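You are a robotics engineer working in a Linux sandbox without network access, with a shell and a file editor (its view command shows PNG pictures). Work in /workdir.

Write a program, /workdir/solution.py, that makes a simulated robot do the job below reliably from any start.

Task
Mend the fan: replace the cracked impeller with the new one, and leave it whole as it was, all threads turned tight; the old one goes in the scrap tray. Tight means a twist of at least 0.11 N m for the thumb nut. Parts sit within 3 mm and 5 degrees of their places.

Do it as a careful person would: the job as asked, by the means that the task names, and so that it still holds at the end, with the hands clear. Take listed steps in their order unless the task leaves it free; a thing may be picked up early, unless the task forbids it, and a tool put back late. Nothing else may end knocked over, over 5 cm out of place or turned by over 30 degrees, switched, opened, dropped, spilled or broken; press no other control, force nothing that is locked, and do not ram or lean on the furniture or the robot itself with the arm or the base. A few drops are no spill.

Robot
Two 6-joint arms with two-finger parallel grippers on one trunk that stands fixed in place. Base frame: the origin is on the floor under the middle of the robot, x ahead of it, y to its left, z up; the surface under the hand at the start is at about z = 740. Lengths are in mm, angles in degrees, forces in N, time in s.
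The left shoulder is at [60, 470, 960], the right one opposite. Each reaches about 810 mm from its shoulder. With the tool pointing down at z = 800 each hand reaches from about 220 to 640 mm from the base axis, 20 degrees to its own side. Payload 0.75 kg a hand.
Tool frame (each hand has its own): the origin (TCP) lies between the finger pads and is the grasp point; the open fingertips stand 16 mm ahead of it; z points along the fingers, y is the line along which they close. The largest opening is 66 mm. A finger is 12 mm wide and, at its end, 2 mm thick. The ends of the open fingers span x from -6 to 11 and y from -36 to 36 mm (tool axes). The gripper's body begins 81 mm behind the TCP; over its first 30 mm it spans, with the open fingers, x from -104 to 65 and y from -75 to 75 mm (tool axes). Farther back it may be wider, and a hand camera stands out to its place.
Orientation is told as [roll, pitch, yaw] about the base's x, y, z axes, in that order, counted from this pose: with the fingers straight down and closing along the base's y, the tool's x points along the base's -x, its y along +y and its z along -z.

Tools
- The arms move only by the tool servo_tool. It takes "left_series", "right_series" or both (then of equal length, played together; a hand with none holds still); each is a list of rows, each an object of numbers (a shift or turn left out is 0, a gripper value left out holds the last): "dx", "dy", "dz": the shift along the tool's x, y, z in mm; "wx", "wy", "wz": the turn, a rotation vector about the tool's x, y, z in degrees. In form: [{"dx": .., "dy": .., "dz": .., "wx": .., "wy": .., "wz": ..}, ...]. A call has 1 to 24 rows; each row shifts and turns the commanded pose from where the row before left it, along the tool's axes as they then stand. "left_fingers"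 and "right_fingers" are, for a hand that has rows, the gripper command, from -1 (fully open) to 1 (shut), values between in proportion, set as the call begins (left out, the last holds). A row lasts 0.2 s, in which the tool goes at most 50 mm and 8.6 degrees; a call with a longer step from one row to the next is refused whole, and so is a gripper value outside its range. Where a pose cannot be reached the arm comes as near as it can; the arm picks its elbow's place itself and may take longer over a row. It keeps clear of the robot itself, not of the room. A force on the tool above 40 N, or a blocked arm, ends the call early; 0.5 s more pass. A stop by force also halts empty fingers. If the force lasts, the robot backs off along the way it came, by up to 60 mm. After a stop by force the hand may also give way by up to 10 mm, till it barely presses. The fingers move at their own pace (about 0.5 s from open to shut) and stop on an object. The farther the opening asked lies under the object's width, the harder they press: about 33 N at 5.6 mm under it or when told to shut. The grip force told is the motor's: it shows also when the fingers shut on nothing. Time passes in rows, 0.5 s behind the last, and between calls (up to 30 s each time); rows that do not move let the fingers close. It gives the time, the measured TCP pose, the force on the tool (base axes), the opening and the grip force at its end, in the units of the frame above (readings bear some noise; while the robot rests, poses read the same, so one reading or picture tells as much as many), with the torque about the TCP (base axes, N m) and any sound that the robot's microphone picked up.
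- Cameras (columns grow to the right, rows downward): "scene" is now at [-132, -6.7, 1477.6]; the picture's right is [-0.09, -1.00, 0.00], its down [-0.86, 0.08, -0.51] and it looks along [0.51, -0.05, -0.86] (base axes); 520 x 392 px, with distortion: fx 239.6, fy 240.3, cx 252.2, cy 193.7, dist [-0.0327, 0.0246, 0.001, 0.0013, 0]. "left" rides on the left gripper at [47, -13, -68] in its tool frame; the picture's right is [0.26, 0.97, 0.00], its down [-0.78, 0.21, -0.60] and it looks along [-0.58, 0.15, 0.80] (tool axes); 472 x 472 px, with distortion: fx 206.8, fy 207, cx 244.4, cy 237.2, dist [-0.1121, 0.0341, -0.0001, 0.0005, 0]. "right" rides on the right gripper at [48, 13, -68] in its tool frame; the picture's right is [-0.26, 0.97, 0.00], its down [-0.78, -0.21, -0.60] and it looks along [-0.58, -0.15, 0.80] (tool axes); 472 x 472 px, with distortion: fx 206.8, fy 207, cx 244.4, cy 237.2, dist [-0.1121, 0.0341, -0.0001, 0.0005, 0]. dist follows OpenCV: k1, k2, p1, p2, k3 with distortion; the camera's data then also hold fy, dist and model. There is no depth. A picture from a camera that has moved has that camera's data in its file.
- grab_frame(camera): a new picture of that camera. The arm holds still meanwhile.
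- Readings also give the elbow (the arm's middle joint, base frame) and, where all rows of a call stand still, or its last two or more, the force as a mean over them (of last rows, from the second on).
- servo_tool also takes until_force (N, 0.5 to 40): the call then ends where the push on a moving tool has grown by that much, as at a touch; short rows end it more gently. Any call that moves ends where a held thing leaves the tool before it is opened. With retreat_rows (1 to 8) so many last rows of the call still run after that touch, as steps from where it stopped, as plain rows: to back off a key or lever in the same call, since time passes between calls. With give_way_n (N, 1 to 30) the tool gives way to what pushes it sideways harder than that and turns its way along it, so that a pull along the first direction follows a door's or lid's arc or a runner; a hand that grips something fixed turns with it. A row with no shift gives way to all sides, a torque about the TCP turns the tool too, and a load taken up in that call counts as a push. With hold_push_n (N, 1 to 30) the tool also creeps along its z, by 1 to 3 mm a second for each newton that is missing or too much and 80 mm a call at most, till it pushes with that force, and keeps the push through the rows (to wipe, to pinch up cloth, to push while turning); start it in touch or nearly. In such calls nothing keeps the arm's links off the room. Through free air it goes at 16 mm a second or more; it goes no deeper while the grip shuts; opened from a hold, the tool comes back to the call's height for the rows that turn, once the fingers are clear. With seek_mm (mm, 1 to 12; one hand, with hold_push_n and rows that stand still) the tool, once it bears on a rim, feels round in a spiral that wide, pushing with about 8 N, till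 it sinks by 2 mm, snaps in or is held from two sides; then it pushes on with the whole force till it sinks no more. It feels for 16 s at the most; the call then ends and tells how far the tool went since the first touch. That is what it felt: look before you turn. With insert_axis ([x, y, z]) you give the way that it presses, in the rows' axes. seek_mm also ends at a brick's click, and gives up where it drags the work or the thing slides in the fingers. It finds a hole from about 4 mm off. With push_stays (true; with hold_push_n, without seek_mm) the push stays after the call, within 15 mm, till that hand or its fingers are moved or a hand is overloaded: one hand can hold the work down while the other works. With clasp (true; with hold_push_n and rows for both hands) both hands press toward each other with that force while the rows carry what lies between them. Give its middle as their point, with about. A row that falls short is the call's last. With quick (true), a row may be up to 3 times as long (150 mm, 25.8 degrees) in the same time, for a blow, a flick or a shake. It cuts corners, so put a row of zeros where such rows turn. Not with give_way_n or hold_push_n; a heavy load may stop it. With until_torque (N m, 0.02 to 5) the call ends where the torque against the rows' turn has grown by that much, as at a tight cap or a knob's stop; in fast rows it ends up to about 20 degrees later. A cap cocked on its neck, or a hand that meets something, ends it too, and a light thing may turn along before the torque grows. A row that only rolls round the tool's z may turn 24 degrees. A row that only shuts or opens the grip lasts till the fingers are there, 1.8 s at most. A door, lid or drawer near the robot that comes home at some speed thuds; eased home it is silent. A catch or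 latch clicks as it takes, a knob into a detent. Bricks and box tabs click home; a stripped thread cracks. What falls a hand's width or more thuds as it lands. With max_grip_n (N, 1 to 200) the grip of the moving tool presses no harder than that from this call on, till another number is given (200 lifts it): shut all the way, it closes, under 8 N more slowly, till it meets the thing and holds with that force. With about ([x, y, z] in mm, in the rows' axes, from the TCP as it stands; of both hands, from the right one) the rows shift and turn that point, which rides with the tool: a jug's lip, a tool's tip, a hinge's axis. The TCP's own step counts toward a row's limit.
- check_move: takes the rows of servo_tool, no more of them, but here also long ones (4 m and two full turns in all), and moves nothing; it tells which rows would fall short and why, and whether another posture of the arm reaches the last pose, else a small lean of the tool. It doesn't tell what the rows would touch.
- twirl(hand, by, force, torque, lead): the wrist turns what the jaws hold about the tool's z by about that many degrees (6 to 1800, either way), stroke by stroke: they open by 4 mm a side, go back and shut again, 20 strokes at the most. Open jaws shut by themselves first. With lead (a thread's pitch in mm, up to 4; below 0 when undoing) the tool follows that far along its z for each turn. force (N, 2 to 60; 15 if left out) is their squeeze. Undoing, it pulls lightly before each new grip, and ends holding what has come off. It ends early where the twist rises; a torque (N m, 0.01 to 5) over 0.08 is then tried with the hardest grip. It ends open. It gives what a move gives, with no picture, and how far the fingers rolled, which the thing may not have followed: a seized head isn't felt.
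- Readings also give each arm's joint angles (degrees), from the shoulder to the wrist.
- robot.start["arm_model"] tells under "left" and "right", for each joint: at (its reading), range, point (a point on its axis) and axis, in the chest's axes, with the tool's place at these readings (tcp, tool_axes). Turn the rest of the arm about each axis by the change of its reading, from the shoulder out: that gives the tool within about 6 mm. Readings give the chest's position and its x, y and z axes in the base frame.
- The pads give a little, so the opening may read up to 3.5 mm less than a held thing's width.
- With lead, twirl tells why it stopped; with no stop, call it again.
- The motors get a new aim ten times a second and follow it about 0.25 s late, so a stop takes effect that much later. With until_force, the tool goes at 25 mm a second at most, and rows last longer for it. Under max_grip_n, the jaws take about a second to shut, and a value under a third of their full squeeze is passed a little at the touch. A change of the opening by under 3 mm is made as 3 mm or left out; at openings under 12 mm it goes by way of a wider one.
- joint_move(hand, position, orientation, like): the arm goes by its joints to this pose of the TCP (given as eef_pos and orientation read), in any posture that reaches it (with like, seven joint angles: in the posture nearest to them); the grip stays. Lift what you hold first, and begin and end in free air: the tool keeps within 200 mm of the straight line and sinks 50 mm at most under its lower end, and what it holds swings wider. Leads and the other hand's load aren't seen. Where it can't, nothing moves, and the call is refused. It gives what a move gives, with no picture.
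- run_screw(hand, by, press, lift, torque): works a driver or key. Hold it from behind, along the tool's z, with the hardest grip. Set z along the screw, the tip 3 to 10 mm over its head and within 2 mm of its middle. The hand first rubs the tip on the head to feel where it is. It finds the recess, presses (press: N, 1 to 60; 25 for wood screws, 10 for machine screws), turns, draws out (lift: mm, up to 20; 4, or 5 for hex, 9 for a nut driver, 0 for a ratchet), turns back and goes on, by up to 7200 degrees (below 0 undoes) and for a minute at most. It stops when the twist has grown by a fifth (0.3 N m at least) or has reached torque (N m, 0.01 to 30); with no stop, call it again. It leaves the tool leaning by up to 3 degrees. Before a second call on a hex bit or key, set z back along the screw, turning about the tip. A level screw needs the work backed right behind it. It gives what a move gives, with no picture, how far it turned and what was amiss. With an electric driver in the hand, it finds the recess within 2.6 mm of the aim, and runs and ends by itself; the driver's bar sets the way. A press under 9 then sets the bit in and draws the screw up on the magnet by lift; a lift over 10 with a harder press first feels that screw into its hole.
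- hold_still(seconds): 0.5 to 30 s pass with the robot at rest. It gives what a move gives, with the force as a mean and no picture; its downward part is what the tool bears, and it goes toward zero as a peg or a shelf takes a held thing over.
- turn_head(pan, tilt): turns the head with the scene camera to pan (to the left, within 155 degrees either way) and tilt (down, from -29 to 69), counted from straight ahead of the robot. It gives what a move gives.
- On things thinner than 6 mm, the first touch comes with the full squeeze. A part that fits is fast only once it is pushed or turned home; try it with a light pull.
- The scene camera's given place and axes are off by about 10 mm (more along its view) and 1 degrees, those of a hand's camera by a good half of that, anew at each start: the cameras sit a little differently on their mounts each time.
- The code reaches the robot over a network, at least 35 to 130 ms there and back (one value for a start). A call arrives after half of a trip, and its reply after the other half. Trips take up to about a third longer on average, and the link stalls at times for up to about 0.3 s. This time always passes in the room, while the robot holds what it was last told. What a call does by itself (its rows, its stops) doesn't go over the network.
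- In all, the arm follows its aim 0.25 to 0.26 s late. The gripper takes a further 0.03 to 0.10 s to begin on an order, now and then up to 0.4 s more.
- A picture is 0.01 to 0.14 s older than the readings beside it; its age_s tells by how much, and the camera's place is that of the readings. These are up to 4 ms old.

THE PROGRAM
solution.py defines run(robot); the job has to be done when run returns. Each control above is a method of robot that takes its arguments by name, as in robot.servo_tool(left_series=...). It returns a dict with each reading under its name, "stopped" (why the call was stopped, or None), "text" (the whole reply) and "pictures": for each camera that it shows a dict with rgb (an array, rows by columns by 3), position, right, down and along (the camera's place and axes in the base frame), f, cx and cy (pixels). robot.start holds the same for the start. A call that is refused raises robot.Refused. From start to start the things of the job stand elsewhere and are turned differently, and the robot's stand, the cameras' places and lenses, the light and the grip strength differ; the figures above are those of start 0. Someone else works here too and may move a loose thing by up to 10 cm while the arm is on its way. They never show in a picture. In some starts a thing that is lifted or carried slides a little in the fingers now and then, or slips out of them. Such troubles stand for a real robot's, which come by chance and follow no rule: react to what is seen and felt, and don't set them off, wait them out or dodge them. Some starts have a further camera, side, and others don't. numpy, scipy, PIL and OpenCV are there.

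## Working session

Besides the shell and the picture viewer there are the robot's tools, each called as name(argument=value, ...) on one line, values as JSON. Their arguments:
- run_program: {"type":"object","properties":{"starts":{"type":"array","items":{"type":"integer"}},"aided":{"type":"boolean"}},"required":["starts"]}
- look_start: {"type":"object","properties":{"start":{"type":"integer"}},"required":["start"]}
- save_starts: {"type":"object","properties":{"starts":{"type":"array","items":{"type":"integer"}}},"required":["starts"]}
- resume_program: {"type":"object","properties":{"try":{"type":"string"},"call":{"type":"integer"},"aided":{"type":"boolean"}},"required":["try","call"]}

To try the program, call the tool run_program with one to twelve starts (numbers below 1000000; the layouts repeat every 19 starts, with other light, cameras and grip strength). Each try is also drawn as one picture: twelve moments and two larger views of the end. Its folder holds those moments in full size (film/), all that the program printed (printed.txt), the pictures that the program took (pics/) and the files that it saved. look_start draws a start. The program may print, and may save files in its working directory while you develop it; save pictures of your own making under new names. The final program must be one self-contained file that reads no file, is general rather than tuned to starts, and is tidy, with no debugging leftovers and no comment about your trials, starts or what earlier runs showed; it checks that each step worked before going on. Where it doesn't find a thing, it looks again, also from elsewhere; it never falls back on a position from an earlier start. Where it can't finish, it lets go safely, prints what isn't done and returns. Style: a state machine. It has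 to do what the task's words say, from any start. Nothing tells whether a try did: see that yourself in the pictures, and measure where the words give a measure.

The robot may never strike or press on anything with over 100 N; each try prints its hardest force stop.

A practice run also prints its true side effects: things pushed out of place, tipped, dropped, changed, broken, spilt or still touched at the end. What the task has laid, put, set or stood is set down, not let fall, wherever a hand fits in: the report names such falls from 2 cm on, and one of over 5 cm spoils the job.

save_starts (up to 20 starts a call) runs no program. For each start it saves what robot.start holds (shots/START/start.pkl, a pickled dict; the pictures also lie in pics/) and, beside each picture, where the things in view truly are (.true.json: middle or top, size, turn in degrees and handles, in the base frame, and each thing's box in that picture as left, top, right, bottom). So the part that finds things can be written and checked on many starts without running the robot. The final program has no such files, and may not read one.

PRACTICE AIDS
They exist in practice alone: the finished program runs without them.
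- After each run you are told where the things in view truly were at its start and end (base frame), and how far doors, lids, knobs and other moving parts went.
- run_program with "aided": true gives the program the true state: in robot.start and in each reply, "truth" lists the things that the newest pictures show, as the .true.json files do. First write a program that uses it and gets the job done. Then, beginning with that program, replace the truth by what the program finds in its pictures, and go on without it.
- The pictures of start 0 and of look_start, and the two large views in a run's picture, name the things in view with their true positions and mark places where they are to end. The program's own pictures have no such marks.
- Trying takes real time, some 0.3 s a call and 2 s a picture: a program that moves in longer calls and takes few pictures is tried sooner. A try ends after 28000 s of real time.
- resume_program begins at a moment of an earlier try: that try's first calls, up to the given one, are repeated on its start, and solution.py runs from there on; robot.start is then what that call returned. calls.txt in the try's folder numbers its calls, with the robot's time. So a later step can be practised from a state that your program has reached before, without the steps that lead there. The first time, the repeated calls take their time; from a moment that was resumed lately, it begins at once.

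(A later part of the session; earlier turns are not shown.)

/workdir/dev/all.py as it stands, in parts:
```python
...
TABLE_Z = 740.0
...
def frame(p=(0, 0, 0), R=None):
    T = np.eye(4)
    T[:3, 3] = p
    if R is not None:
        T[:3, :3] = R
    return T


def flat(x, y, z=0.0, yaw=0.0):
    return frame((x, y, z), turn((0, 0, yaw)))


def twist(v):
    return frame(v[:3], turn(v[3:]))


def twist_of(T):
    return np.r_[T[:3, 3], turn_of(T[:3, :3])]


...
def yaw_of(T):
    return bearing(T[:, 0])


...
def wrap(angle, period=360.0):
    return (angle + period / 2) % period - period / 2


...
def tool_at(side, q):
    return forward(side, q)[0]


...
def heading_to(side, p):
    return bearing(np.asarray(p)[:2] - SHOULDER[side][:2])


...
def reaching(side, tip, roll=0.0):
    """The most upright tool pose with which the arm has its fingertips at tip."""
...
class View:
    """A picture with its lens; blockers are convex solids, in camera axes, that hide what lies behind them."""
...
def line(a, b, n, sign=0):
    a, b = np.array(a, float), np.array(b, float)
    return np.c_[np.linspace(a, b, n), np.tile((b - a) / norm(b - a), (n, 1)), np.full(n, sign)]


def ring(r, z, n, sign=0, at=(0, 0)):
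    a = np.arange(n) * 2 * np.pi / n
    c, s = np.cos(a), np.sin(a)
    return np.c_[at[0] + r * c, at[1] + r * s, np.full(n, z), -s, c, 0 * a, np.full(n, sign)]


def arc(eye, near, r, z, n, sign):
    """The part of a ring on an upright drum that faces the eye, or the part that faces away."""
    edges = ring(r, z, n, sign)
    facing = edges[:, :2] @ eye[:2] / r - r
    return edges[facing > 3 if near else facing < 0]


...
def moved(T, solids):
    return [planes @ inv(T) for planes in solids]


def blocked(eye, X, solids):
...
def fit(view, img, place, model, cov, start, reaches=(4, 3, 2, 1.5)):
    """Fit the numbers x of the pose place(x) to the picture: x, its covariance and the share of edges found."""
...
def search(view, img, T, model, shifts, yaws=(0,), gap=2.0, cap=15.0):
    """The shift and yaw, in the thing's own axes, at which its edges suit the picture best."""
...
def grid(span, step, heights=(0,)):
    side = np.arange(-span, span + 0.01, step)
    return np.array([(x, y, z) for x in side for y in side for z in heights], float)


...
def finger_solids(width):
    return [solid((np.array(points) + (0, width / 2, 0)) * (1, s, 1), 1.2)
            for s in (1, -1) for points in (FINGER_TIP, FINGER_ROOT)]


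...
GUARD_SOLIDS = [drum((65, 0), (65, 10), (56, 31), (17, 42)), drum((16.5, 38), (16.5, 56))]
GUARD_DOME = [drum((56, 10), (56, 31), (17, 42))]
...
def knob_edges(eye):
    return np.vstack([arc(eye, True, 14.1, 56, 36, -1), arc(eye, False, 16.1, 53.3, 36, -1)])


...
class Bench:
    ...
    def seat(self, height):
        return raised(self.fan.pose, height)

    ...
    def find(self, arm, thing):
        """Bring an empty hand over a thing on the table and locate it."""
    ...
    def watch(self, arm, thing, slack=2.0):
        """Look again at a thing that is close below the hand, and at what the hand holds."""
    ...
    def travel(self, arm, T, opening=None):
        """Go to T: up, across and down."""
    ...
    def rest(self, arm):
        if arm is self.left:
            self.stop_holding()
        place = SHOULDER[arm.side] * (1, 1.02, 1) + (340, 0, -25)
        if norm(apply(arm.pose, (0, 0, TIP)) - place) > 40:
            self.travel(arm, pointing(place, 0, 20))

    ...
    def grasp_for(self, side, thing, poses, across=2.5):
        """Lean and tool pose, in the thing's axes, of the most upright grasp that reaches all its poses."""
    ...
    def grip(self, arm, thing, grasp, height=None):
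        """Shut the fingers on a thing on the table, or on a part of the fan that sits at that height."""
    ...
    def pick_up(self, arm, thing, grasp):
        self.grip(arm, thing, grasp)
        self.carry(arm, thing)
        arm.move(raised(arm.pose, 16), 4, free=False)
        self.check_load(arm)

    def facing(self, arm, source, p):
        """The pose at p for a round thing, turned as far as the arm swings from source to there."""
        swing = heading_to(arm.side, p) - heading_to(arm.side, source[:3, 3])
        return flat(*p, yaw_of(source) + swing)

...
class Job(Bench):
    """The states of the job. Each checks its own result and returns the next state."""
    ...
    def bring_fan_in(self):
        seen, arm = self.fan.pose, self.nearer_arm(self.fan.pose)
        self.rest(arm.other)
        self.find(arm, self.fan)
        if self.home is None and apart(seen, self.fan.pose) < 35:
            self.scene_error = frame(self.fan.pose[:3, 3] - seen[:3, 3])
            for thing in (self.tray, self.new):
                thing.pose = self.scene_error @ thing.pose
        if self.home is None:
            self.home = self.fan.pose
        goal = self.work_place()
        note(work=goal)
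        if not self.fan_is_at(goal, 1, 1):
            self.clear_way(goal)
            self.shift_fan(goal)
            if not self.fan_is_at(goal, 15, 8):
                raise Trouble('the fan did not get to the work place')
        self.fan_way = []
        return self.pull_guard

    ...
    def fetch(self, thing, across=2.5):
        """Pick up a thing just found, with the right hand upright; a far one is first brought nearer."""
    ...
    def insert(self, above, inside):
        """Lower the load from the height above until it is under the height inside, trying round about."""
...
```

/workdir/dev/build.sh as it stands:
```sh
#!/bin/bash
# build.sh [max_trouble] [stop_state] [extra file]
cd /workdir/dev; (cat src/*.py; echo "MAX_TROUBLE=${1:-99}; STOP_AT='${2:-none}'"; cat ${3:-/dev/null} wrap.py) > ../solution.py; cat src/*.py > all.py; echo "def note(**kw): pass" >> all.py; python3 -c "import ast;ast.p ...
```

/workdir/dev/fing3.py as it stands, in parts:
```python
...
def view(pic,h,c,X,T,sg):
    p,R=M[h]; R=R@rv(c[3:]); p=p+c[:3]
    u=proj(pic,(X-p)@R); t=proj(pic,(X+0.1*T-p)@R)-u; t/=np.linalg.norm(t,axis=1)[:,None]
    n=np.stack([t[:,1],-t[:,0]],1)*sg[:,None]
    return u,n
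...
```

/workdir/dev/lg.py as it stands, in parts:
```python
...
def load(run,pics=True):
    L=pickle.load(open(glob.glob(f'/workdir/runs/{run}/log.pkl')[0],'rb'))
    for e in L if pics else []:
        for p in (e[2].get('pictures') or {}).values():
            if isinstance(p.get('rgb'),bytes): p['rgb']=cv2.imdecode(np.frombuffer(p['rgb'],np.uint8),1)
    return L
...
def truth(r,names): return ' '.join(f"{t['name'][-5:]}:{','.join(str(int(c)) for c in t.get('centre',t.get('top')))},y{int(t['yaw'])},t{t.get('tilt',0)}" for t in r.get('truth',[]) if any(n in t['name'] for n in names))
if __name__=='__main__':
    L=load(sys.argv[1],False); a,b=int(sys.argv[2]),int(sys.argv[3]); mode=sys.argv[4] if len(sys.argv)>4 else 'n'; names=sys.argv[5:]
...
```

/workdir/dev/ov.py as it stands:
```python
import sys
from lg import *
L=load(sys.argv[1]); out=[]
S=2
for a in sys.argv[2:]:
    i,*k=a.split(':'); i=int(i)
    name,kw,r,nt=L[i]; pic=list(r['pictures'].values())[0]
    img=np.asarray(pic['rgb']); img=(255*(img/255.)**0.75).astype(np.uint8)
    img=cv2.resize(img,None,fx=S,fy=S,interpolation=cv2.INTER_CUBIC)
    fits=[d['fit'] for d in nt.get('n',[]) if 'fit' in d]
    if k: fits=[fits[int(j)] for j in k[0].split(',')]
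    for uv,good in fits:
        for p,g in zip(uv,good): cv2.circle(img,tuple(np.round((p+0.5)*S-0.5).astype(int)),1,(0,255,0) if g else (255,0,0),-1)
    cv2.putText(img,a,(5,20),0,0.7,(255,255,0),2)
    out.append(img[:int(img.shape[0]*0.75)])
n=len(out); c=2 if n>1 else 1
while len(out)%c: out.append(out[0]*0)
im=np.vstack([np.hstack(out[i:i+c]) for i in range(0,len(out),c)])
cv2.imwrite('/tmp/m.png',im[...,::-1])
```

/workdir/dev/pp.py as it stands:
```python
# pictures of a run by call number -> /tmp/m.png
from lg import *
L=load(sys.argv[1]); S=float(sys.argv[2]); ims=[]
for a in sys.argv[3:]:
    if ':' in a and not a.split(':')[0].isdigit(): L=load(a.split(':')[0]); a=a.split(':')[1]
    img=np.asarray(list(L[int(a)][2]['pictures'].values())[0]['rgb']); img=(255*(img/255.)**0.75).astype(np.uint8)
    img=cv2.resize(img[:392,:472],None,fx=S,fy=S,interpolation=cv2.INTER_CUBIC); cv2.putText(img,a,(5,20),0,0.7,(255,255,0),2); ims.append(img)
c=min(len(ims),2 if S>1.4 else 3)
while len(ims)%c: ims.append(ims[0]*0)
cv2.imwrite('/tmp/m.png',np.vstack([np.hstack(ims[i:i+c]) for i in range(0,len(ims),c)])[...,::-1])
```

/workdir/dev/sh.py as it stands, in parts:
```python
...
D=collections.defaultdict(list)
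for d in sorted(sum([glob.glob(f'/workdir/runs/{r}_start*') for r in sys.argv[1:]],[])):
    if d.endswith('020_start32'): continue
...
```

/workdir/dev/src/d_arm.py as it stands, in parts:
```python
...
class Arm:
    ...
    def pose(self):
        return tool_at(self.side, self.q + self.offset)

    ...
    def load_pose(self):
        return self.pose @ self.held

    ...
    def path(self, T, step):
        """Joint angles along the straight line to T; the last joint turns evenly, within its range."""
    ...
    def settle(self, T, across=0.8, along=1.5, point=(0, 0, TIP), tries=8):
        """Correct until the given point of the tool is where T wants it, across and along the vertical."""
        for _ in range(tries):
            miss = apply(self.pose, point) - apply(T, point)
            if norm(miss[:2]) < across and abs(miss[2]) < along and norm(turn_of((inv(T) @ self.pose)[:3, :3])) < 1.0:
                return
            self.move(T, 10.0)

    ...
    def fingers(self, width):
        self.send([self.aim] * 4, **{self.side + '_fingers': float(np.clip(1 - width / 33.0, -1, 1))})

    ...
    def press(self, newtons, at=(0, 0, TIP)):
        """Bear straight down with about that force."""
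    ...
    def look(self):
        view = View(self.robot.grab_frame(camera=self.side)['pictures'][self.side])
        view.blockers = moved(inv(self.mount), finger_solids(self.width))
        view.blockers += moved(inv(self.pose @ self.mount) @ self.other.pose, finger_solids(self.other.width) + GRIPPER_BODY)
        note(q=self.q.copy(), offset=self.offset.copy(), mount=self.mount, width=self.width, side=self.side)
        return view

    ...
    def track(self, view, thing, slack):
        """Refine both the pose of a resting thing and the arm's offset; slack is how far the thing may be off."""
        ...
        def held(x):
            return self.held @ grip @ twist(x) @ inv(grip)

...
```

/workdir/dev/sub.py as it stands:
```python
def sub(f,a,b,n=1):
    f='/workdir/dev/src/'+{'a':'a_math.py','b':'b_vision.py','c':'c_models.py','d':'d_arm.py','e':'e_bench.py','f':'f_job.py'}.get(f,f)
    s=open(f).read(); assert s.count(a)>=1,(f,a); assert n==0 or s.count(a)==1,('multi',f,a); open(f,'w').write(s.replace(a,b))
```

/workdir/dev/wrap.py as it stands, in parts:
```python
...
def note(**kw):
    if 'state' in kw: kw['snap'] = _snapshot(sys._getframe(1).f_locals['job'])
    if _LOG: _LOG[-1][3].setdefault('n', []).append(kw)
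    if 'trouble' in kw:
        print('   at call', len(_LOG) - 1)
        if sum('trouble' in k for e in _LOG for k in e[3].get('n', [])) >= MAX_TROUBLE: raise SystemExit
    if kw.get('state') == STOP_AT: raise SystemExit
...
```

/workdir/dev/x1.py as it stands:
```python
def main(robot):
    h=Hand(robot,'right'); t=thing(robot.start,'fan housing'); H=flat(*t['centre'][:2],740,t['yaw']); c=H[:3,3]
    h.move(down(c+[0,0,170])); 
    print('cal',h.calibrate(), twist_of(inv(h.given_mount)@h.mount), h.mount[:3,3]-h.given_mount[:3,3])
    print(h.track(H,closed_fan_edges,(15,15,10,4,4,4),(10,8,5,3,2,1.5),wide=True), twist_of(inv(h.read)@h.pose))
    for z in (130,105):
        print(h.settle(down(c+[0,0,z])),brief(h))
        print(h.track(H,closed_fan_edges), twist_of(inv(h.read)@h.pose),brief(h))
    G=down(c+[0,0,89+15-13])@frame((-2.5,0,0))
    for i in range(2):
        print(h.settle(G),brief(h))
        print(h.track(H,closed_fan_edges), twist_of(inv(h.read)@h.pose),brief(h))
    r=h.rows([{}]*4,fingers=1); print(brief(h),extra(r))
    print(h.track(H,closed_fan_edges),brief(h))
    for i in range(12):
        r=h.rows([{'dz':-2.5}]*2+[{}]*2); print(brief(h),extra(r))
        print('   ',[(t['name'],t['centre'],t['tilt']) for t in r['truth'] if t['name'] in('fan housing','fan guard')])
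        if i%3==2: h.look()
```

```bash
cd /workdir/dev; ls -la ../runs/024_start79/log.pkl; python3 sm.py 024 | cut -c1-800; python3 lg.py 024_start79 385 430 a housing | cut -c1-230
```

```text
-rw-r--r-- 1 agent agent 10487192 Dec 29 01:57 ../runs/024_start79/log.pkl
024_start39 |look_arou@0 |bring_fan@6 |pull_guar@52 pull20 [90:pop] pull2 |undo_nut@109 r0.2 r3.1 |scrap_old@217 |fit_new@262 ins44.0 dn19.5 |do_up_nut@323 ins56.7 r0.6 tw0.25 |fit_guard@455 ins35.0 p10N/34.7 p18N/34.2 [492:snap] p27N/33.4 |put_fan_b@500 |stand_cle@537 LOW 92:g0.55 92:slid[-1.1 -0.6 -2.4 -0.3 -0.9 -0.2]
024_start66 |look_arou@0 |bring_fan@7 |pull_guar@83 pull20 [126:pop] STOP126l |undo_nut@145 r0.4 r1.3 |scrap_old@259 |fit_new@306 ins46.3 dn19.3 |do_up_nut@356 ins55.8 r0.2 tw0.07 tw0.11 tw0.18 tw0.20 |fit_guard@496 ins34.8 p14N/34.7 p21N/34.5 p26N/34.3 [538:snap] p31N/33.3 |put_fan_b@545 |stand_cle@589 LOW
024_start73 |look_arou@0 |bring_fan@7 !!16:the new impeller is not where it was |bring_fan@20 |pull_guar@109 pull15 [147:pop] pull2 |undo_nut@164 r0.7 r2.7 |scrap_old@274 |fit_new@325 ins46.0 dn18.7 |do_up_nut@378 ins56.7 r0.2 tw0.22 |fit_guard@507 ins34.8 p13N/34.2 p18N/34.2 [545:snap] p25N/33.4 |put_fan_b@552 |stand_cle@596 LOW 16:new0.15 16:new0.32 106:sync 413:slid[ 0.9 -1.5  1.7  0.1  0.1  0. ]
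024_start76 |look_arou@0 |bring_fan@7 |pull_guar@48 pull11 [83:pop] pull3 |undo_nut@100 r0.2 r3.5 |scrap_old@205 |fit_new@253 ins43.6 dn18.7 |do_up_nut@304 ins55.2 r0.4 tw0.17 tw0.20 |fit_guard@446 ins34.8 p14N/34.2 p21N/34.1 [490:snap] p26N/33.0 |put_fan_b@497 |stand_cle@528 LOW 85:g0.53
024_start78 |look_arou@0 |bring_fan@7 |pull_guar@9 pull19 [49:pop] pull3 |undo_nut@66 r5.0 |scrap_old@169 |fit_new@222 ins45.3 dn23.9 |do_up_nut@276 ins55.0 r0.3 tw0.19 tw0.24 |fit_guard@408 ins34.7 p14N/34.3 p18N/34.2 [452:snap] p26N/33.2 |put_fan_b@460 |stand_cle@460 LOW
024_start79 |look_arou@0 |bring_fan@7 |pull_guar@86 pull13 [130:pop] pull2 |undo_nut@147 r0.2 r4.5 |scrap_old@270 |fit_new@325 ins43.5 dn18.7 |do_up_nut@383 STOP429l !!429:stopped in row 3 (left hand): the force on the too |do_up_nut@447 STOP504l !!504:stopped in row 5 (left hand): the force on the too |do_up_nut@522 ins55.9 r0.2 tw0.09 tw0.10 tw0.11 tw0.18 tw0.20 |fit_guard@671 ins34.7 p13N/34.4 p19N/34.2 p24N/34.3 [720:snap] p33N/32.9 |put_fan_b@728 |stand_cle@764 LOW 232:sync
385 r23 F[-1.5 -0.1 -1.6] w42.6 goal=(397.0 -479.4 950.4 y180.0) pose=(394.1 -478.7 947.7 y179.5)   using:395,-49,768,y-99,t0
386 l24 [368.9 206.3 902.1] F[-2.8  2.4  0.3] w65.7    using:395,-49,768,y-99,t0
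387 l18 F[ 0.9 -1.2  0.3] w65.7 goal=(345.8 40.3 876.3 y-32.8) pose=(345.5 42.2 869.9 y-33.9)   using:395,-49,768,y-99,t0
388 l4 [347.   39.1 872.3] F[ 0.1 -1.4  0.5] w0.0    using:395,-49,768,y-99,t0
389 L share=0.99 obj=(392.7 -47.4 740.0 y81.4) using:395,-49,768,y-99,t0
390 l11 F[0.6 0.7 0.4] w0.0 goal=(329.7 60.8 803.2 y-33.0) pose=(331.8 61.0 802.2 y-33.3)   using:395,-49,768,y-99,t0
391 l10 F[-1.6  2.  -0.5] w0.0 goal=(340.5 44.5 773.1 y-33.0) pose=(341.1 44.3 773.7 y-33.3)   using:395,-49,768,y-99,t0
392 l6 F[ 0.4  0.3 -1.4] w0.0 goal=(344.7 38.1 769.3 y-33.0) pose=(345.7 39.0 769.3 y-33.1)   using:395,-49,768,y-99,t0
393 l6 F[-1.5  2.1  0.5] w0.0 goal=(344.7 38.1 766.3 y-33.0) pose=(344.0 39.6 765.0 y-32.9)   using:395,-49,768,y-99,t0
394 l6 F[-0.7 -0.5  1.3] w0.0 goal=(344.7 38.1 763.3 y-33.0) pose=(344.7 38.8 763.1 y-32.9)   using:395,-49,768,y-99,t0
395 l6 F[ 0.7 -2.2  0.3] w0.0 goal=(344.7 38.1 760.3 y-33.0) pose=(346.6 37.4 762.3 y-32.8)   using:395,-49,768,y-99,t0
396 l6 F[0.2 0.7 5. ] w0.0 goal=(344.7 38.1 757.3 y-33.0) pose=(347.6 37.2 762.2 y-32.7)   using:395,-49,768,y-99,t0
397 l6 F[-2.2  1.9  4.9] w0.0 goal=(344.7 38.1 757.3 y-33.0) pose=(346.5 36.9 762.3 y-32.5)   using:395,-49,768,y-99,t0
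398 l6 F[-1.8  4.   6.5] w0.0 goal=(344.7 38.1 757.3 y-33.0) pose=(346.7 36.5 762.2 y-32.5)   using:395,-49,768,y-99,t0
399 l3 [349.   32.6 764.8] F[ 2.  -3.6 11.2] w0.0    using:395,-49,768,y-99,t0
400 l3 [348.6  32.2 764.7] F[ 0.9 -1.5 20.4] w0.0    using:395,-49,768,y-99,t0
401 l3 [348.4  32.2 764.7] F[-0.8 -0.6 24.1] w0.0    using:395,-49,768,y-99,t0
402 r16 F[0.9 0.8 1. ] w42.6 goal=(354.3 -237.2 875.5 y-141.7) pose=(356.0 -235.5 877.1 y-141.3)   using:395,-49,768,y-99,t0
403 r9 F[-0.2 -0.9 -1.5] w42.6 goal=(354.3 -237.2 839.5 y-141.7) pose=(354.5 -237.4 838.8 y-141.4)   using:395,-49,768,y-99,t0
404 r4 [ 358.3 -231.6  838.9] F[ 0.  -0.2 -1.3] w65.7    using:395,-49,768,y-99,t0
405 R spot=(thumb nut 0.88 (352.0 -240.0 740.0 y0.0)) share=1.00 obj=(350.7 -241.0 740.0 y-84.8) using:395,-49,768,y-99,t0
406 r9 F[ 0.9  0.5 -1.4] w65.7 goal=(350.7 -241.0 791.5 y-141.8) pose=(349.8 -242.7 788.6 y-141.7)   using:395,-49,768,y-99,t0
407 r4 [ 354.3 -235.9  790.4] F[-0.9 -0.3 -1.4] w44.8    using:395,-49,768,y-99,t0
408 R share=1.00 obj=(351.1 -240.9 740.0 y-84.8) using:395,-49,768,y-99,t0
409 r7 F[ 0.1 -0.3 -1.5] w44.8 goal=(351.1 -240.9 775.5 y-141.8) pose=(351.4 -241.4 775.0 y-141.6)   using:395,-49,768,y-99,t0
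410 r6 F[-0.6 -0.3 -1.5] w44.8 goal=(351.1 -240.9 769.0 y-141.8) pose=(352.6 -240.2 769.7 y-141.8)   using:395,-49,768,y-99,t0
411 r6 F[-0.8 -0.2  0.2] w44.8 goal=(351.1 -240.9 763.0 y-141.8) pose=(351.2 -240.6 762.6 y-141.9)   using:395,-49,768,y-99,t0
412 r6 F[ 0.5  1.7 -1. ] w44.8 goal=(351.1 -240.9 761.0 y-141.8) pose=(351.3 -240.3 759.8 y-142.0)   using:395,-49,768,y-99,t0
413 R share=1.00 obj=(351.2 -240.7 740.0 y-84.8) using:395,-49,768,y-99,t0
414 r4 [ 355.7 -233.7  761.1] F[-0.5 -0.5 -0.5] w22.0    using:395,-49,768,y-99,t0
415 r9 F[ 1.9  1.8 -0.1] w22.0 goal=(351.2 -240.5 776.1 y-141.9) pose=(352.8 -238.7 776.9 y-141.7)   using:395,-49,768,y-99,t0
416 r10 F[ 0.5  0.5 -0.5] w22.0 goal=(352.8 -238.7 834.1 y-141.7) pose=(354.3 -238.1 835.8 y-141.9)   using:395,-49,768,y-99,t0
417 r13 F[-0.2 -0.1 -1.1] w22.0 goal=(392.8 -47.3 834.1 y-128.2) pose=(391.1 -46.3 829.4 y-128.1)   using:395,-49,768,y-99,t0
418 r6 F[ 2.1  4.  -1.1] w22.0 goal=(392.8 -47.3 832.1 y-128.2) pose=(392.3 -47.5 828.2 y-128.1)   using:395,-49,768,y-99,t0
419 R gauge=(1.00 [-0.1 -0.  -0.4 -0.   0.1  0. ]) share=1.00 obj=(389.9 -48.2 740.0 y78.2) using:395,-49,768,y-99,t0
420 r8 [396.  -38.9 829.4] F[ 0.6  0.1 -1.3] w22.0    using:395,-49,768,y-99,t0
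421 r6 F[ 3.7  3.6 -1.5] w22.0 goal=(389.8 -48.2 822.6 y23.0) pose=(392.9 -47.8 822.2 y22.8)   using:395,-49,768,y-99,t0
422 r6 F[ 2.9  2.3 -1.3] w22.0 goal=(389.8 -48.2 822.6 y23.0) pose=(391.6 -49.0 822.8 y23.0)   using:395,-49,768,y-99,t0
423 r6 F[-1.6 -2.7 -0.8] w22.0 goal=(389.8 -48.2 822.6 y23.0) pose=(390.7 -47.9 823.7 y23.0)   using:395,-49,768,y-99,t0
424 R gauge=(0.79 [ 0.1 -0.1  0.2  0.1  0.1 -0. ]) share=0.93 obj=(390.2 -47.9 740.0 y78.2) using:395,-49,768,y-99,t0
425 r6 F[-1.1 -1.2 -0.3] w22.0 goal=(390.0 -48.0 819.8 y22.9) pose=(389.8 -50.0 819.5 y23.1)   using:395,-49,768,y-99,t0
426 r6 F[ 0.1  0.1 -0.2] w22.0 goal=(390.0 -48.0 819.8 y22.9) pose=(391.0 -47.7 821.0 y22.9)   using:395,-49,768,y-99,t0
427 r6 F[-2.3 -1.3 -1.2] w22.0 goal=(390.0 -48.0 819.8 y22.9) pose=(388.8 -48.6 819.2 y22.9)   using:395,-49,768,y-99,t0
428 r6 F[ 2.1  4.1 -1.6] w22.0 goal=(390.0 -48.0 819.8 y22.9) pose=(390.9 -46.9 819.6 y23.0)   using:395,-49,768,y-99,t0
429 r6 [392.8 -39.4 820. ] F[ 0.1 -1.5 -0.3] w22.0 resync=(right [-0.7 -3.6 -1.   0.4  0.  -0.5]) resync=(left [ 42.1  16.9 -21.3  -2.1   5.8   0.6]) trouble=stopped in row 3 (left hand): the force on the tool passed its limit at 
430 r7 F[-0.1 -0.5 -0.7] w22.0 goal=(390.5 -47.9 834.3 y23.0) pose=(391.2 -50.3 829.4 y22.7)   using:395,-49,768,y-99,t0
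```

```bash
cd /workdir/dev; cat > lf.py <<'EOF'
# left force / position while the right works
from lg import *
L=load(sys.argv[1],False)
for i in range(int(sys.argv[2]),int(sys.argv[3])+1):
    name,kw,r,nt=L[i]
    if name=='servo_tool':
        s='left' if 'left_series' in kw else 'right'
        print(i,s[0],len(kw[s+'_series']),'L',np.array(r['left_eef_pos']),np.array(r['left_force']),'R',np.array(r['right_eef_pos']),np.array(r['right_force']),r['right_joint angles'][-1],truth(r,['housing']))
EOF
python3 lf.py 024_start79 415 429; python3 - <<'EOF'
from lg import *
L=load('024_start79',False); print(L[429][2]['text'][:600])
EOF
python3 lf.py 024_start79 497 504;  python3 lf.py 024_start66 116 127; python3 pp.py 024_start79 1.5 419 424
```

```text
415 r 9 L [348.6  32.1 764.6] [-1.5  1.5 29. ] R [ 357.3 -231.9  777.8] [ 1.9  1.8 -0.1] 1.6 using:395,-49,768,y-99,t0
416 r 10 L [348.6  32.1 764.6] [-1.6  2.2 28.6] R [ 359.  -231.7  836.4] [ 0.5  0.5 -0.5] 1.9 using:395,-49,768,y-99,t0
417 r 13 L [348.6  32.1 764.6] [-1.7  2.1 28.7] R [393.9 -37.3 830.4] [-0.2 -0.1 -1.1] 1.8 using:395,-49,768,y-99,t0
418 r 6 L [348.6  32.1 764.6] [-1.2  2.9 30.3] R [395.1 -38.6 829.2] [ 2.1  4.  -1.1] 1.5 using:395,-49,768,y-99,t0
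420 r 8 L [348.6  32.1 764.6] [-1.6  2.5 29.1] R [396.  -38.9 829.4] [ 0.6  0.1 -1.3] -149.6 using:395,-49,768,y-99,t0
421 r 6 L [348.6  32.1 764.6] [-1.5  2.2 28.8] R [394.6 -39.1 822.6] [ 3.7  3.6 -1.5] -149.3 using:395,-49,768,y-99,t0
422 r 6 L [348.6  32.1 764.6] [-1.5  2.8 28.6] R [393.3 -40.3 823.2] [ 2.9  2.3 -1.3] -149.4 using:395,-49,768,y-99,t0
423 r 6 L [348.6  32.1 764.6] [-1.7  2.8 29.8] R [392.3 -39.2 824.1] [-1.6 -2.7 -0.8] -149.2 using:395,-49,768,y-99,t0
425 r 6 L [348.6  32.1 764.6] [-2.   2.8 29.2] R [392.1 -41.5 819.6] [-1.1 -1.2 -0.3] -149.2 using:395,-49,768,y-99,t0
426 r 6 L [348.6  32.1 764.6] [-1.5  2.9 28.6] R [393.3 -39.2 821.1] [ 0.1  0.1 -0.2] -149.2 using:395,-49,768,y-99,t0
427 r 6 L [348.6  32.  764.6] [-1.5  1.6 28.6] R [391.1 -40.1 819.3] [-2.3 -1.3 -1.2] -149.0 using:395,-49,768,y-99,t0
428 r 6 L [348.6  32.  764.6] [-1.2  1.9 28.2] R [393.2 -38.3 819.7] [ 2.1  4.1 -1.6] -149.2 using:395,-49,768,y-99,t0
429 r 6 L [348.   30.6 766.2] [-0.7  1.2 -0.1] R [392.8 -39.4 820. ] [ 0.1 -1.5 -0.3] -149.3 using:395,-49,768,y-99,t0
time: 801.0
left_eef_pos: [348.0, 30.6, 766.2]
left_orientation: [12.6, 33.0, 145.6]
left_force: [-0.7, 1.2, -0.1]
left_torque: [-0.1, -0.11, 0.01]
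left_width: 0.0
left_grip_force: 0.0
left_joint angles: [56.7, 36.4, 0.0, 105.6, -0.6, 2.9, -160.9]
left_elbow: [183.9, 281.0, 1166.0]
right_eef_pos: [392.8, -39.4, 820.0]
right_orientation: [-0.6, 3.1, -157.6]
right_force: [0.1, -1.5, -0.3]
right_torque: [0.1, -0.01, -0.04]
right_width: 22.0
right_grip_force: 32.5
right_joint angles: [52.7, 45.2, 0.0, 66.4, -1.2, 65.5, -149.3]
right_elbow: [214.0, -267.0, 1129.2]
right joints allow a turn about th
497 r 6 L [349.   31.2 764.7] [-0.3  1.5 28.6] R [391.2 -39.  819.2] [-1.3 -1.1 -0.6] -149.0 using:395,-49,768,y-99,t0
498 r 6 L [349.   31.2 764.7] [-0.6  0.2 28.7] R [394.1 -40.  819.9] [2.  2.8 0.3] -149.2 using:395,-49,768,y-99,t0
499 r 6 L [349.   31.2 764.7] [-1.1  0.7 28.2] R [392.5 -38.3 821. ] [-0.3 -0.8  0.3] -149.2 using:395,-49,768,y-99,t0
500 r 6 L [349.   31.2 764.7] [-0.8  1.4 29.2] R [394.2 -38.2 821.2] [1.4 2.2 0.6] -149.0 using:395,-49,768,y-99,t0
501 r 6 L [349.   31.2 764.7] [-0.9  1.8 28.3] R [392.7 -40.3 819.7] [-1.4 -1.8 -0.3] -149.0 using:395,-49,768,y-99,t0
502 r 6 L [349.   31.2 764.7] [-1.1  1.2 28.3] R [393.1 -39.8 819.8] [-0.4  0.   0.9] -149.0 using:395,-49,768,y-99,t0
503 r 6 L [349.   31.2 764.7] [-1.5  1.  28.1] R [393.4 -39.2 819.6] [1.3 2.2 0.1] -149.0 using:395,-49,768,y-99,t0
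504 r 6 L [349.1  31.6 765.2] [-2.5  4.7  7. ] R [392.4 -39.8 818. ] [-0.4  0.3  0.3] -149.0 using:395,-49,768,y-99,t0
116 r 6 L [355.1  18.1 762.8] [ 0.6 -0.8 29.4] R [399.7 -49.1 829.5] [ 0.8 -0.3 -0.4] 88.9 using:399,-48,768,y-96,t0
117 r 6 L [355.1  18.1 762.8] [-0.2 -0.6 30. ] R [401.  -47.5 832. ] [ 2.4  3.8 -0.5] 88.5 using:399,-48,768,y-96,t0
118 r 6 L [355.1  18.1 762.8] [ 0.4  0.1 30.8] R [400.8 -48.  832.2] [1.7 2.5 0.8] 88.8 using:399,-48,768,y-96,t0
119 r 4 L [355.1  18.2 762.8] [ 0.8 -0.2 29.9] R [400.7 -48.  832.2] [0.4 0.6 0.2] 88.7 using:399,-48,768,y-96,t0
120 r 3 L [355.1  18.1 762.9] [-0.1  1.6 29.4] R [400.6 -48.  832.2] [ 0.5  1.8 -5.5] 88.7 using:399,-48,768,y-96,t0
121 r 3 L [355.1  18.1 762.9] [ 1.2  0.9 30.7] R [400.6 -48.  832.2] [ 3.7  3.7 -5.6] 88.7 using:399,-48,768,y-96,t0
122 r 3 L [355.   18.1 762.9] [ 0.   1.5 29.8] R [400.4 -48.3 832.3] [  2.9   2.9 -11.7] 88.7 using:399,-48,768,y-96,t0
123 r 3 L [355.   18.1 762.9] [-0.3  1.2 31.4] R [400.4 -48.3 832.4] [ -0.8   0.7 -15.4] 88.7 using:399,-48,768,y-96,t0
124 r 3 L [355.   18.1 762.9] [ 0.  -0.6 29.8] R [400.4 -48.2 832.5] [ -0.6   3.1 -17.1] 88.7 using:399,-48,768,y-96,t0
125 r 3 L [355.1  18.1 763. ] [-0.4  1.3 32.7] R [400.4 -48.1 832.8] [ -4.    0.8 -20. ] 88.7 using:399,-48,768,y-96,t0
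126 r 3 L [355.5  17.5 764.4] [-0.8  0.6  1.3] R [404.  -46.9 841.2] [0.9 1.3 0.7] 88.7 using:400,-48,768,y-96,t0
127 r 10 L [355.8  17.9 764.2] [ 0.4 -0.1 -0.3] R [397.3 -47.3 868. ] [ 1.2  2.1 -0.9] 88.4 using:400,-48,768,y-96,t0
```

View /tmp/m.png

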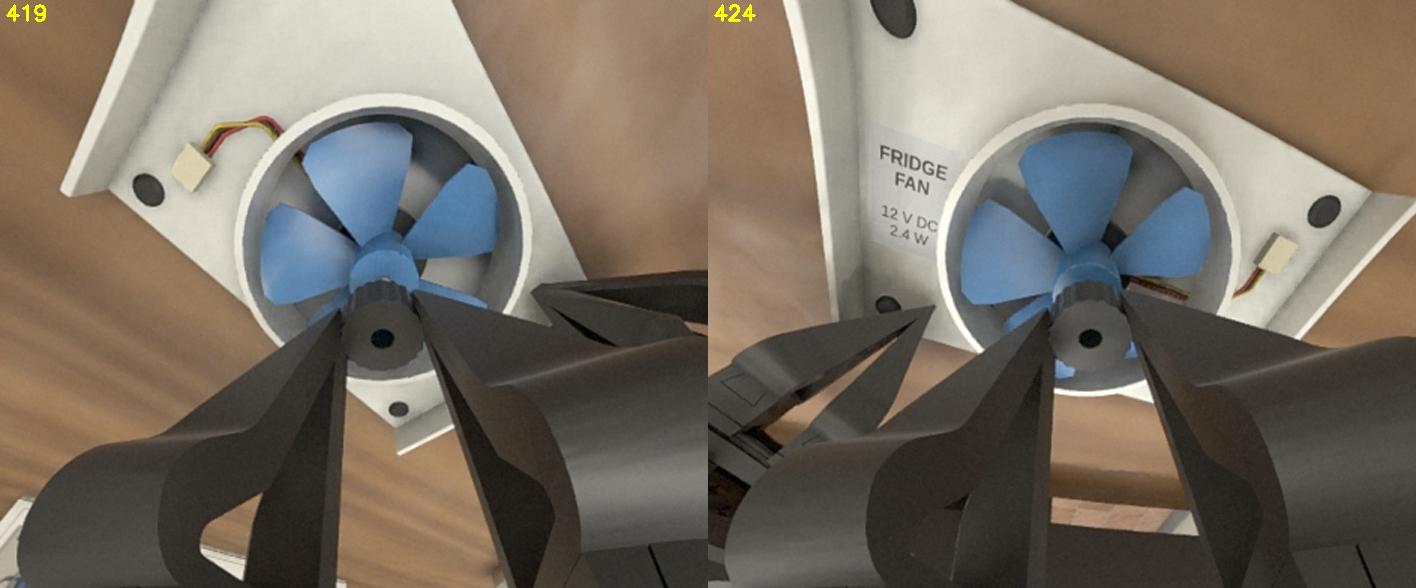

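```bash
cd /workdir/dev; cat > gy.py <<'EOF'
# guard yaw against the housing during fit_guard
from lg import *
import os
for d in sorted(sum([glob.glob(f'/workdir/runs/{r}_start*') for r in sys.argv[1:]],[])):
    L=load(os.path.basename(d),False); st=None; out=[]; last=None
    for i,(name,kw,r,nt) in enumerate(L):
        t={x['name']:x for x in r.get('truth',[])}
        if st=='fit_guard' and 'fan guard' in t and 'fan housing' in t:
            g=t['fan guard']; dy=round(wrap(g['yaw']-t['fan housing']['yaw'])); 
            if norm(np.subtract(g['centre'],t['fan housing']['centre'])[:2])<10 and (dy!=last): out.append(f"{i}:z{g['centre'][2]-801:.0f}/{dy}"); last=dy
        for n in nt.get('n',[]):
            if 'state' in n: st=n['state']
            if st=='fit_guard' and 'gauge' in n: out.append(f"g{n['gauge'][0]:.2f}/{n['gauge'][1][5]:.1f}")
    print(os.path.basename(d),*out)
EOF
python3 gy.py 024; python3 - <<'EOF'
from lg import *
L=load('024_start79',False)
print([t for t in L[424][2]['truth'] if 'nut' in t['name']])
EOF
```

```text
024_start39 474:z36/0 g0.69/-0.4 g0.65/0.4 480:z11/-1 482:z11/0
024_start66 516:z39/-1 g0.62/-0.2 g0.62/-0.9 524:z13/0
024_start73 528:z39/-1 g0.73/-1.3 531:z14/0 g0.73/0.0
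024_start76 467:z37/-1 g0.57/-0.2 g0.56/-0.6 475:z11/0
024_start78 428:z40/0 g0.70/2.6 431:z12/-3 g0.70/-3.2 435:z10/0 441:z2/1 446:z1/0 447:z1/1 451:z1/0
024_start79 696:z32/-1 g0.62/2.6 699:z18/-4 g0.66/-3.5 702:z14/0
[{'name': 'thumb nut', 'centre': [395.0, -49.0, 810.0], 'size': [25.0, 25.0, 14.0], 'yaw': 139.0, 'tilt': 1, 'foot_top_z': [803.0, 817.0]}]
```

```bash
cd /workdir/dev; python3 lg.py 024_start78 425 436 n | cut -c1-200; python3 ov.py 024_start78 429:0,1,2 433:0,1,2
```

```text
430 R gauge=(0.70 [ 0.4 -0.3  0.8 -0.5 -0.3  2.6]) share=1.00 obj=(408.5 -72.6 740.0 y77.9) 
434 R gauge=(0.70 [ 0.1 -0.1 -0.5  0.2  0.2 -3.2]) share=1.00 obj=(408.4 -72.7 740.0 y77.9) Traceback (most recent call last):
  File "/workdir/dev/ov.py", line 7, in <module>
    name,kw,r,nt=L[i]; pic=list(r['pictures'].values())[0]
                           ~~~~~~~~~~~~~~~~~~~~~~~~~~~~^^^
IndexError: list index out of range
```

```bash
cd /workdir/dev; python3 ov.py 024_start78 430:0 434:0; python3 -c "
import cv2; m=cv2.imread('/tmp/m.png'); w=m.shape[1]//2; a=np=None
import numpy as np
cv2.imwrite('/tmp/m.png',cv2.resize(np.hstack([m[120:640,200:760],m[120:640,w+200:w+760]]),None,fx=1.4,fy=1.4,interpolation=cv2.INTER_CUBIC))"
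```

```text
(no output)
```

View /tmp/m.png

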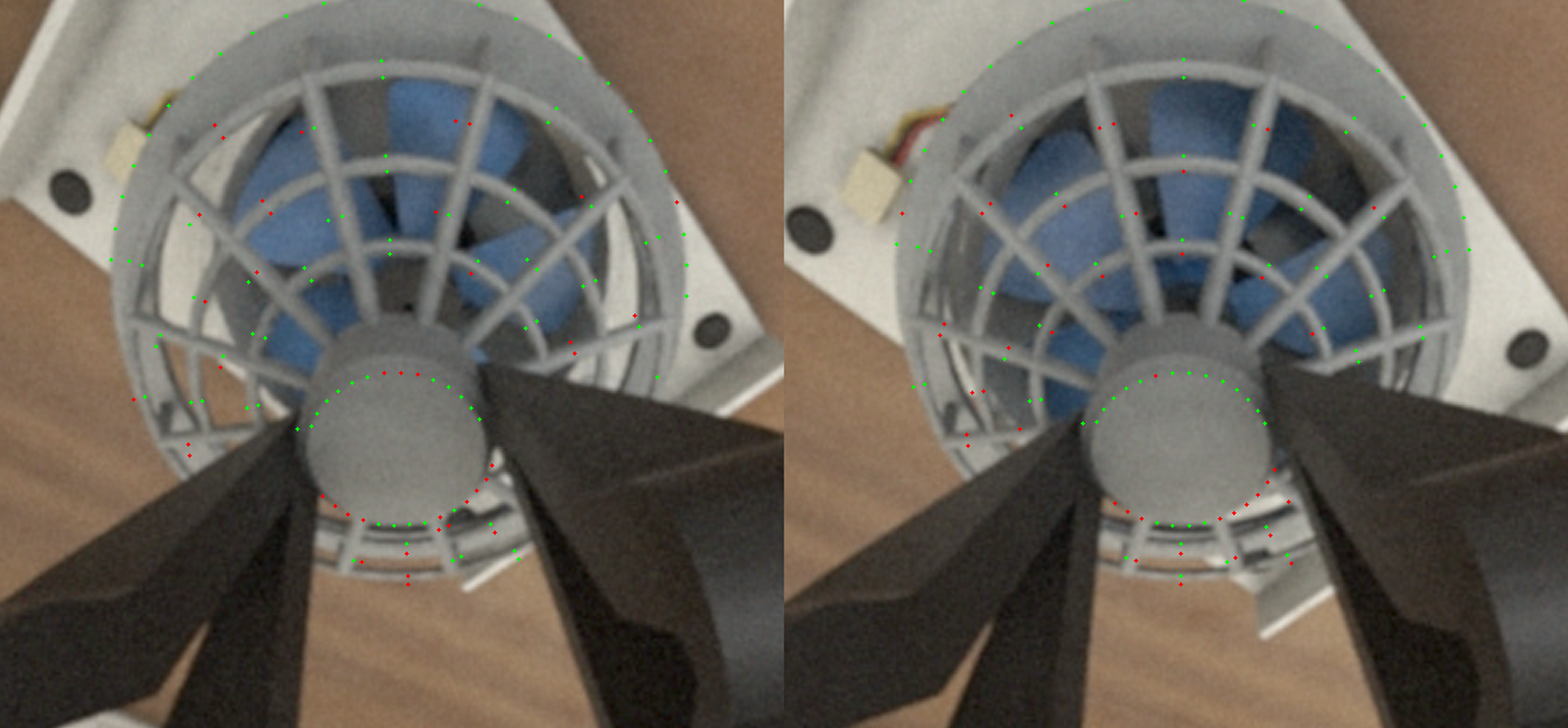

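```bash
cd /workdir/dev; cat > gw.py <<'EOF'
from lg import *
import os
cases=[]
for d in sorted(glob.glob('/workdir/runs/024_start*')):
    L=load(os.path.basename(d)); st=None
    for i,(name,kw,r,nt) in enumerate(L):
        N={}
        for n in nt.get('n',[]): N.update(n)
        if 'gauge' in N and st in('fit_guard','pull_guard') and 'obj' in N:
            t={x['name']:x for x in r['truth']}
            v=View(r['pictures']['right']); v.blockers=moved(inv(N['mount']),finger_solids(N['width']))
            tool=tool_at('right',N['q']+N['offset']+N['x'][:6])
            cases.append((d[-2:]+':'+str(i),v,N['mount'],N['held'],tool,N['obj'],t['fan guard']['yaw']-t['fan housing']['yaw']))
        st=N.get('state',st)
def model(hw,n,rw=1.1):
    W=np.vstack([ring(r, z, 24)[1::2] for r, z in ((27.3, 36.5), (39.2, 33.1), (52.1, 30.0))]); nr=len(W)
    if n==2: S=[line((*33 * way, 34.7), (*46 * way, 31.0), 2) for way in ring(1, 0, 12)[:, :2]]
    else: S=[line((*22*way,37.8),(*48.5*way,30.4),n) for way in ring(1, 0, 12)[:, :2]]
    W=np.vstack([W]+S); H=np.r_[np.full(nr,rw),np.full(len(W)-nr,hw)]
    def edges(eye):
        far = arc(eye, False, 63.8, 10, 60, 0); far = far[~blocked(eye, far[:, :3], GUARD_DOME)]
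        k=~blocked(eye, W[:, :3], GUARD_SOLIDS[1:]); wires=W[k]
        side = np.cross(wires[:, 3:6], wires[:, :3] - eye)
        side = np.c_[H[k][:,None] * side / norm(side, axis=1)[:, None], np.zeros((len(side), 4))]
        return np.vstack([knob_edges(eye), far, arc(eye, True, 63.6, 0, 60, 0), wires + side, wires - side])
    return edges
def gauge(v,mount,H,edges,shade,yaws):
    img=v.shade(shade); grip=frame((0,0,49.5)); held=lambda x:H@grip@twist(x)@inv(grip)
    def f(h):
        rough=search(v,img,inv(mount)@H,edges,grid(2,1.0,h),yaws)
        return fit(v,img,lambda x:inv(mount)@held(x),edges,np.diag([1,1,2,1.5,1.5,4.])**2,twist_of(rough),(3,2,1.5))
    x,_,s=max(f((0,)),f((-4,-3,-2)),f((-8,-7,-6,-5)),key=lambda r:r[2]); return held(x),s
if __name__=='__main__':
  for hw,n,shade,yaws in ((1.1,2,'blue',range(-15,15,3)),(1.4,5,'blue',range(-15,15,3)),(1.4,5,'blue',np.arange(-15,15,1.5)),(1.4,5,'green',np.arange(-15,15,1.5)),(1.4,5,'red',np.arange(-15,15,1.5)),(1.25,5,'red',np.arange(-15,15,1.5))):
    rng=np.random.default_rng(0); E=[];S=[]
    for name,v,mount,H,tool,fan,dy in cases:
        for k in range(3):
            h,s=gauge(v,mount,H@twist(rng.normal(size=6)*[.5,.5,1,.5,.5,3]),model(hw,n),shade,yaws)
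            E.append(wrap(yaw_of(tool@h)-yaw_of(fan)-dy,30)); S.append(s)
    E=np.abs(E); print(hw,n,shade,len(yaws),'err>2:',(E>2).sum(),'of',len(E),'max',E.max().round(1),'share',np.percentile(S,[0,10,50]).round(2).tolist())
EOF
time python3 gw.py
```

```text
1.1 2 blue 10 err>2: 3 of 54 max 4.1 share [0.43, 0.49, 0.63]
1.4 5 blue 10 err>2: 1 of 54 max 3.7 share [0.51, 0.58, 0.65]
1.4 5 blue 20 err>2: 0 of 54 max 1.0 share [0.46, 0.58, 0.64]
1.4 5 green 20 err>2: 2 of 54 max 3.8 share [0.47, 0.52, 0.66]
1.4 5 red 20 err>2: 4 of 54 max 4.1 share [0.45, 0.48, 0.65]
1.25 5 red 20 err>2: 4 of 54 max 3.5 share [0.45, 0.5, 0.65]
real	0m38.781s
user	0m38.236s
sys	0m0.150s
```

```bash
cd /workdir/dev; cat > /tmp/t.py <<'EOF'
import sys; sys.path.insert(0,'/workdir/dev')
from gw import *
for hw,rw in ((1.3,1.3),(1.4,1.4),(1.4,1.1),(1.5,1.2)):
    rng=np.random.default_rng(1); E=[];S=[]
    for name,v,mount,H,tool,fan,dy in cases:
        for k in range(5):
            h,s=gauge(v,mount,H@twist(rng.normal(size=6)*[.5,.5,1,.5,.5,3]),model(hw,5,rw),'blue',np.arange(-15,15,1.5))
            E.append(wrap(yaw_of(tool@h)-yaw_of(fan)-dy,30)); S.append(s)
    E=np.abs(E); print(hw,rw,'err>2:',(E>2).sum(),'of',len(E),'max',E.max().round(1),'share',np.percentile(S,[0,10,50]).round(2).tolist())
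EOF
python3 /tmp/t.py
```

```text
1.3 1.3 err>2: 0 of 90 max 1.4 share [0.44, 0.55, 0.62]
1.4 1.4 err>2: 0 of 90 max 1.1 share [0.45, 0.53, 0.59]
1.4 1.1 err>2: 0 of 90 max 1.9 share [0.48, 0.55, 0.66]
1.5 1.2 err>2: 0 of 90 max 1.9 share [0.47, 0.54, 0.62]
```

```bash
cd /workdir/dev; cat > /tmp/e2.py <<'EOF'
import sys; sys.path.insert(0,'/workdir/dev')
from sub import sub
sub('c','line((*33 * way, 34.7), (*46 * way, 31.0), 2)','line((*22 * way, 37.8), (*48.5 * way, 30.4), 5)')
sub('c','np.c_[1.1 * side','np.c_[1.3 * side')
sub('e','range(-15, 15, 3), 0.5)','np.arange(-15, 15, 1.5), 0.5)')
sub('d','''        if share > 0.45:
            self.held = held(x)
        view.blockers += moved(inv(self.mount) @ self.held, load.solids)
        return share > 0.45''','''        if share < 0.42:
            return False
        self.held = held(x)
        view.blockers += moved(inv(self.mount) @ self.held, load.solids)
        return True''')
sub('f','FAR_HOLD, 26','FAR_HOLD, 19',0)
sub('f','self.left.press(24)','self.left.press(19)')
EOF
python3 /tmp/e2.py; cat > xdrop.py <<'EOF'
_fit_new = Job.fit_new
def _drop(self, arm, thing, rng):
    self.rest(arm.other); self.find(arm, thing)
    if arm is self.right: self.fetch(thing, 0 if thing is self.nut else 2.5)
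    else: self.pick_up(arm, thing, self.grasp_for('left', thing, [thing.pose, self.seat(40)])[1])
    lined = rng.random() < (0.5 if thing is self.nut else 0.3)
    r, a = (rng.uniform(0, 3) if lined else rng.uniform(6, 105)), rng.uniform(0, 6.28)
    if arm is self.left: a = np.radians(heading_to('left', self.fan.pose[:3, 3]) + 180 + rng.uniform(-50, 50))
    p = self.fan.pose[:3, 3] + (r * np.cos(a), r * np.sin(a), 74)
    self.travel(arm, self.facing(arm, arm.load_pose, p) @ inv(arm.held))
    with suppress(Trouble): self.watch(arm, self.fan, 4)
    if lined: arm.settle(self.facing(arm, arm.load_pose, p - (0, 0, 12)) @ inv(arm.held), 1.0)
    with suppress(Trouble): arm.fingers(thing.width + 6)
    thing.pose = flat(*arm.load_pose[:2, 3], TABLE_Z); arm.load = None
    note(dropped=(thing.name, r, thing.pose))
    self.travel(arm, reaching(arm.side, thing.pose[:3, 3] + (0, 0, 95 + thing.top)), opening=66)
    for roll in (-120, 0, 120):
        arm.roll(roll); view = arm.look(); arm.track(view, self.fan, 3); note(sample=thing.name, cam=arm.pose @ arm.mount, fan=self.fan.pose)
    arm.roll(0); thing.on_fan = True
def fit_new(self):
    rng = np.random.default_rng(int(abs(self.robot.start['left_eef_pos'][0] * 1000 + self.robot.start['right_eef_pos'][1] * 77)))
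    if rng.random() < 0.5:
        _fit_new(self); order = [self.nut, self.guard]
    else: order = [[self.new, self.nut], [self.nut, self.new], [self.new, self.guard]][rng.integers(3)]
    for thing in order + [self.old] * (rng.random() < 0.5):
        try: _drop(self, self.left if thing is self.old else self.right, thing, rng)
        except Trouble as t: print('x', t); break
    raise SystemExit
Job.fit_new = fit_new
EOF
./build.sh 8 none xdrop.py
```

```text
(no output)
```

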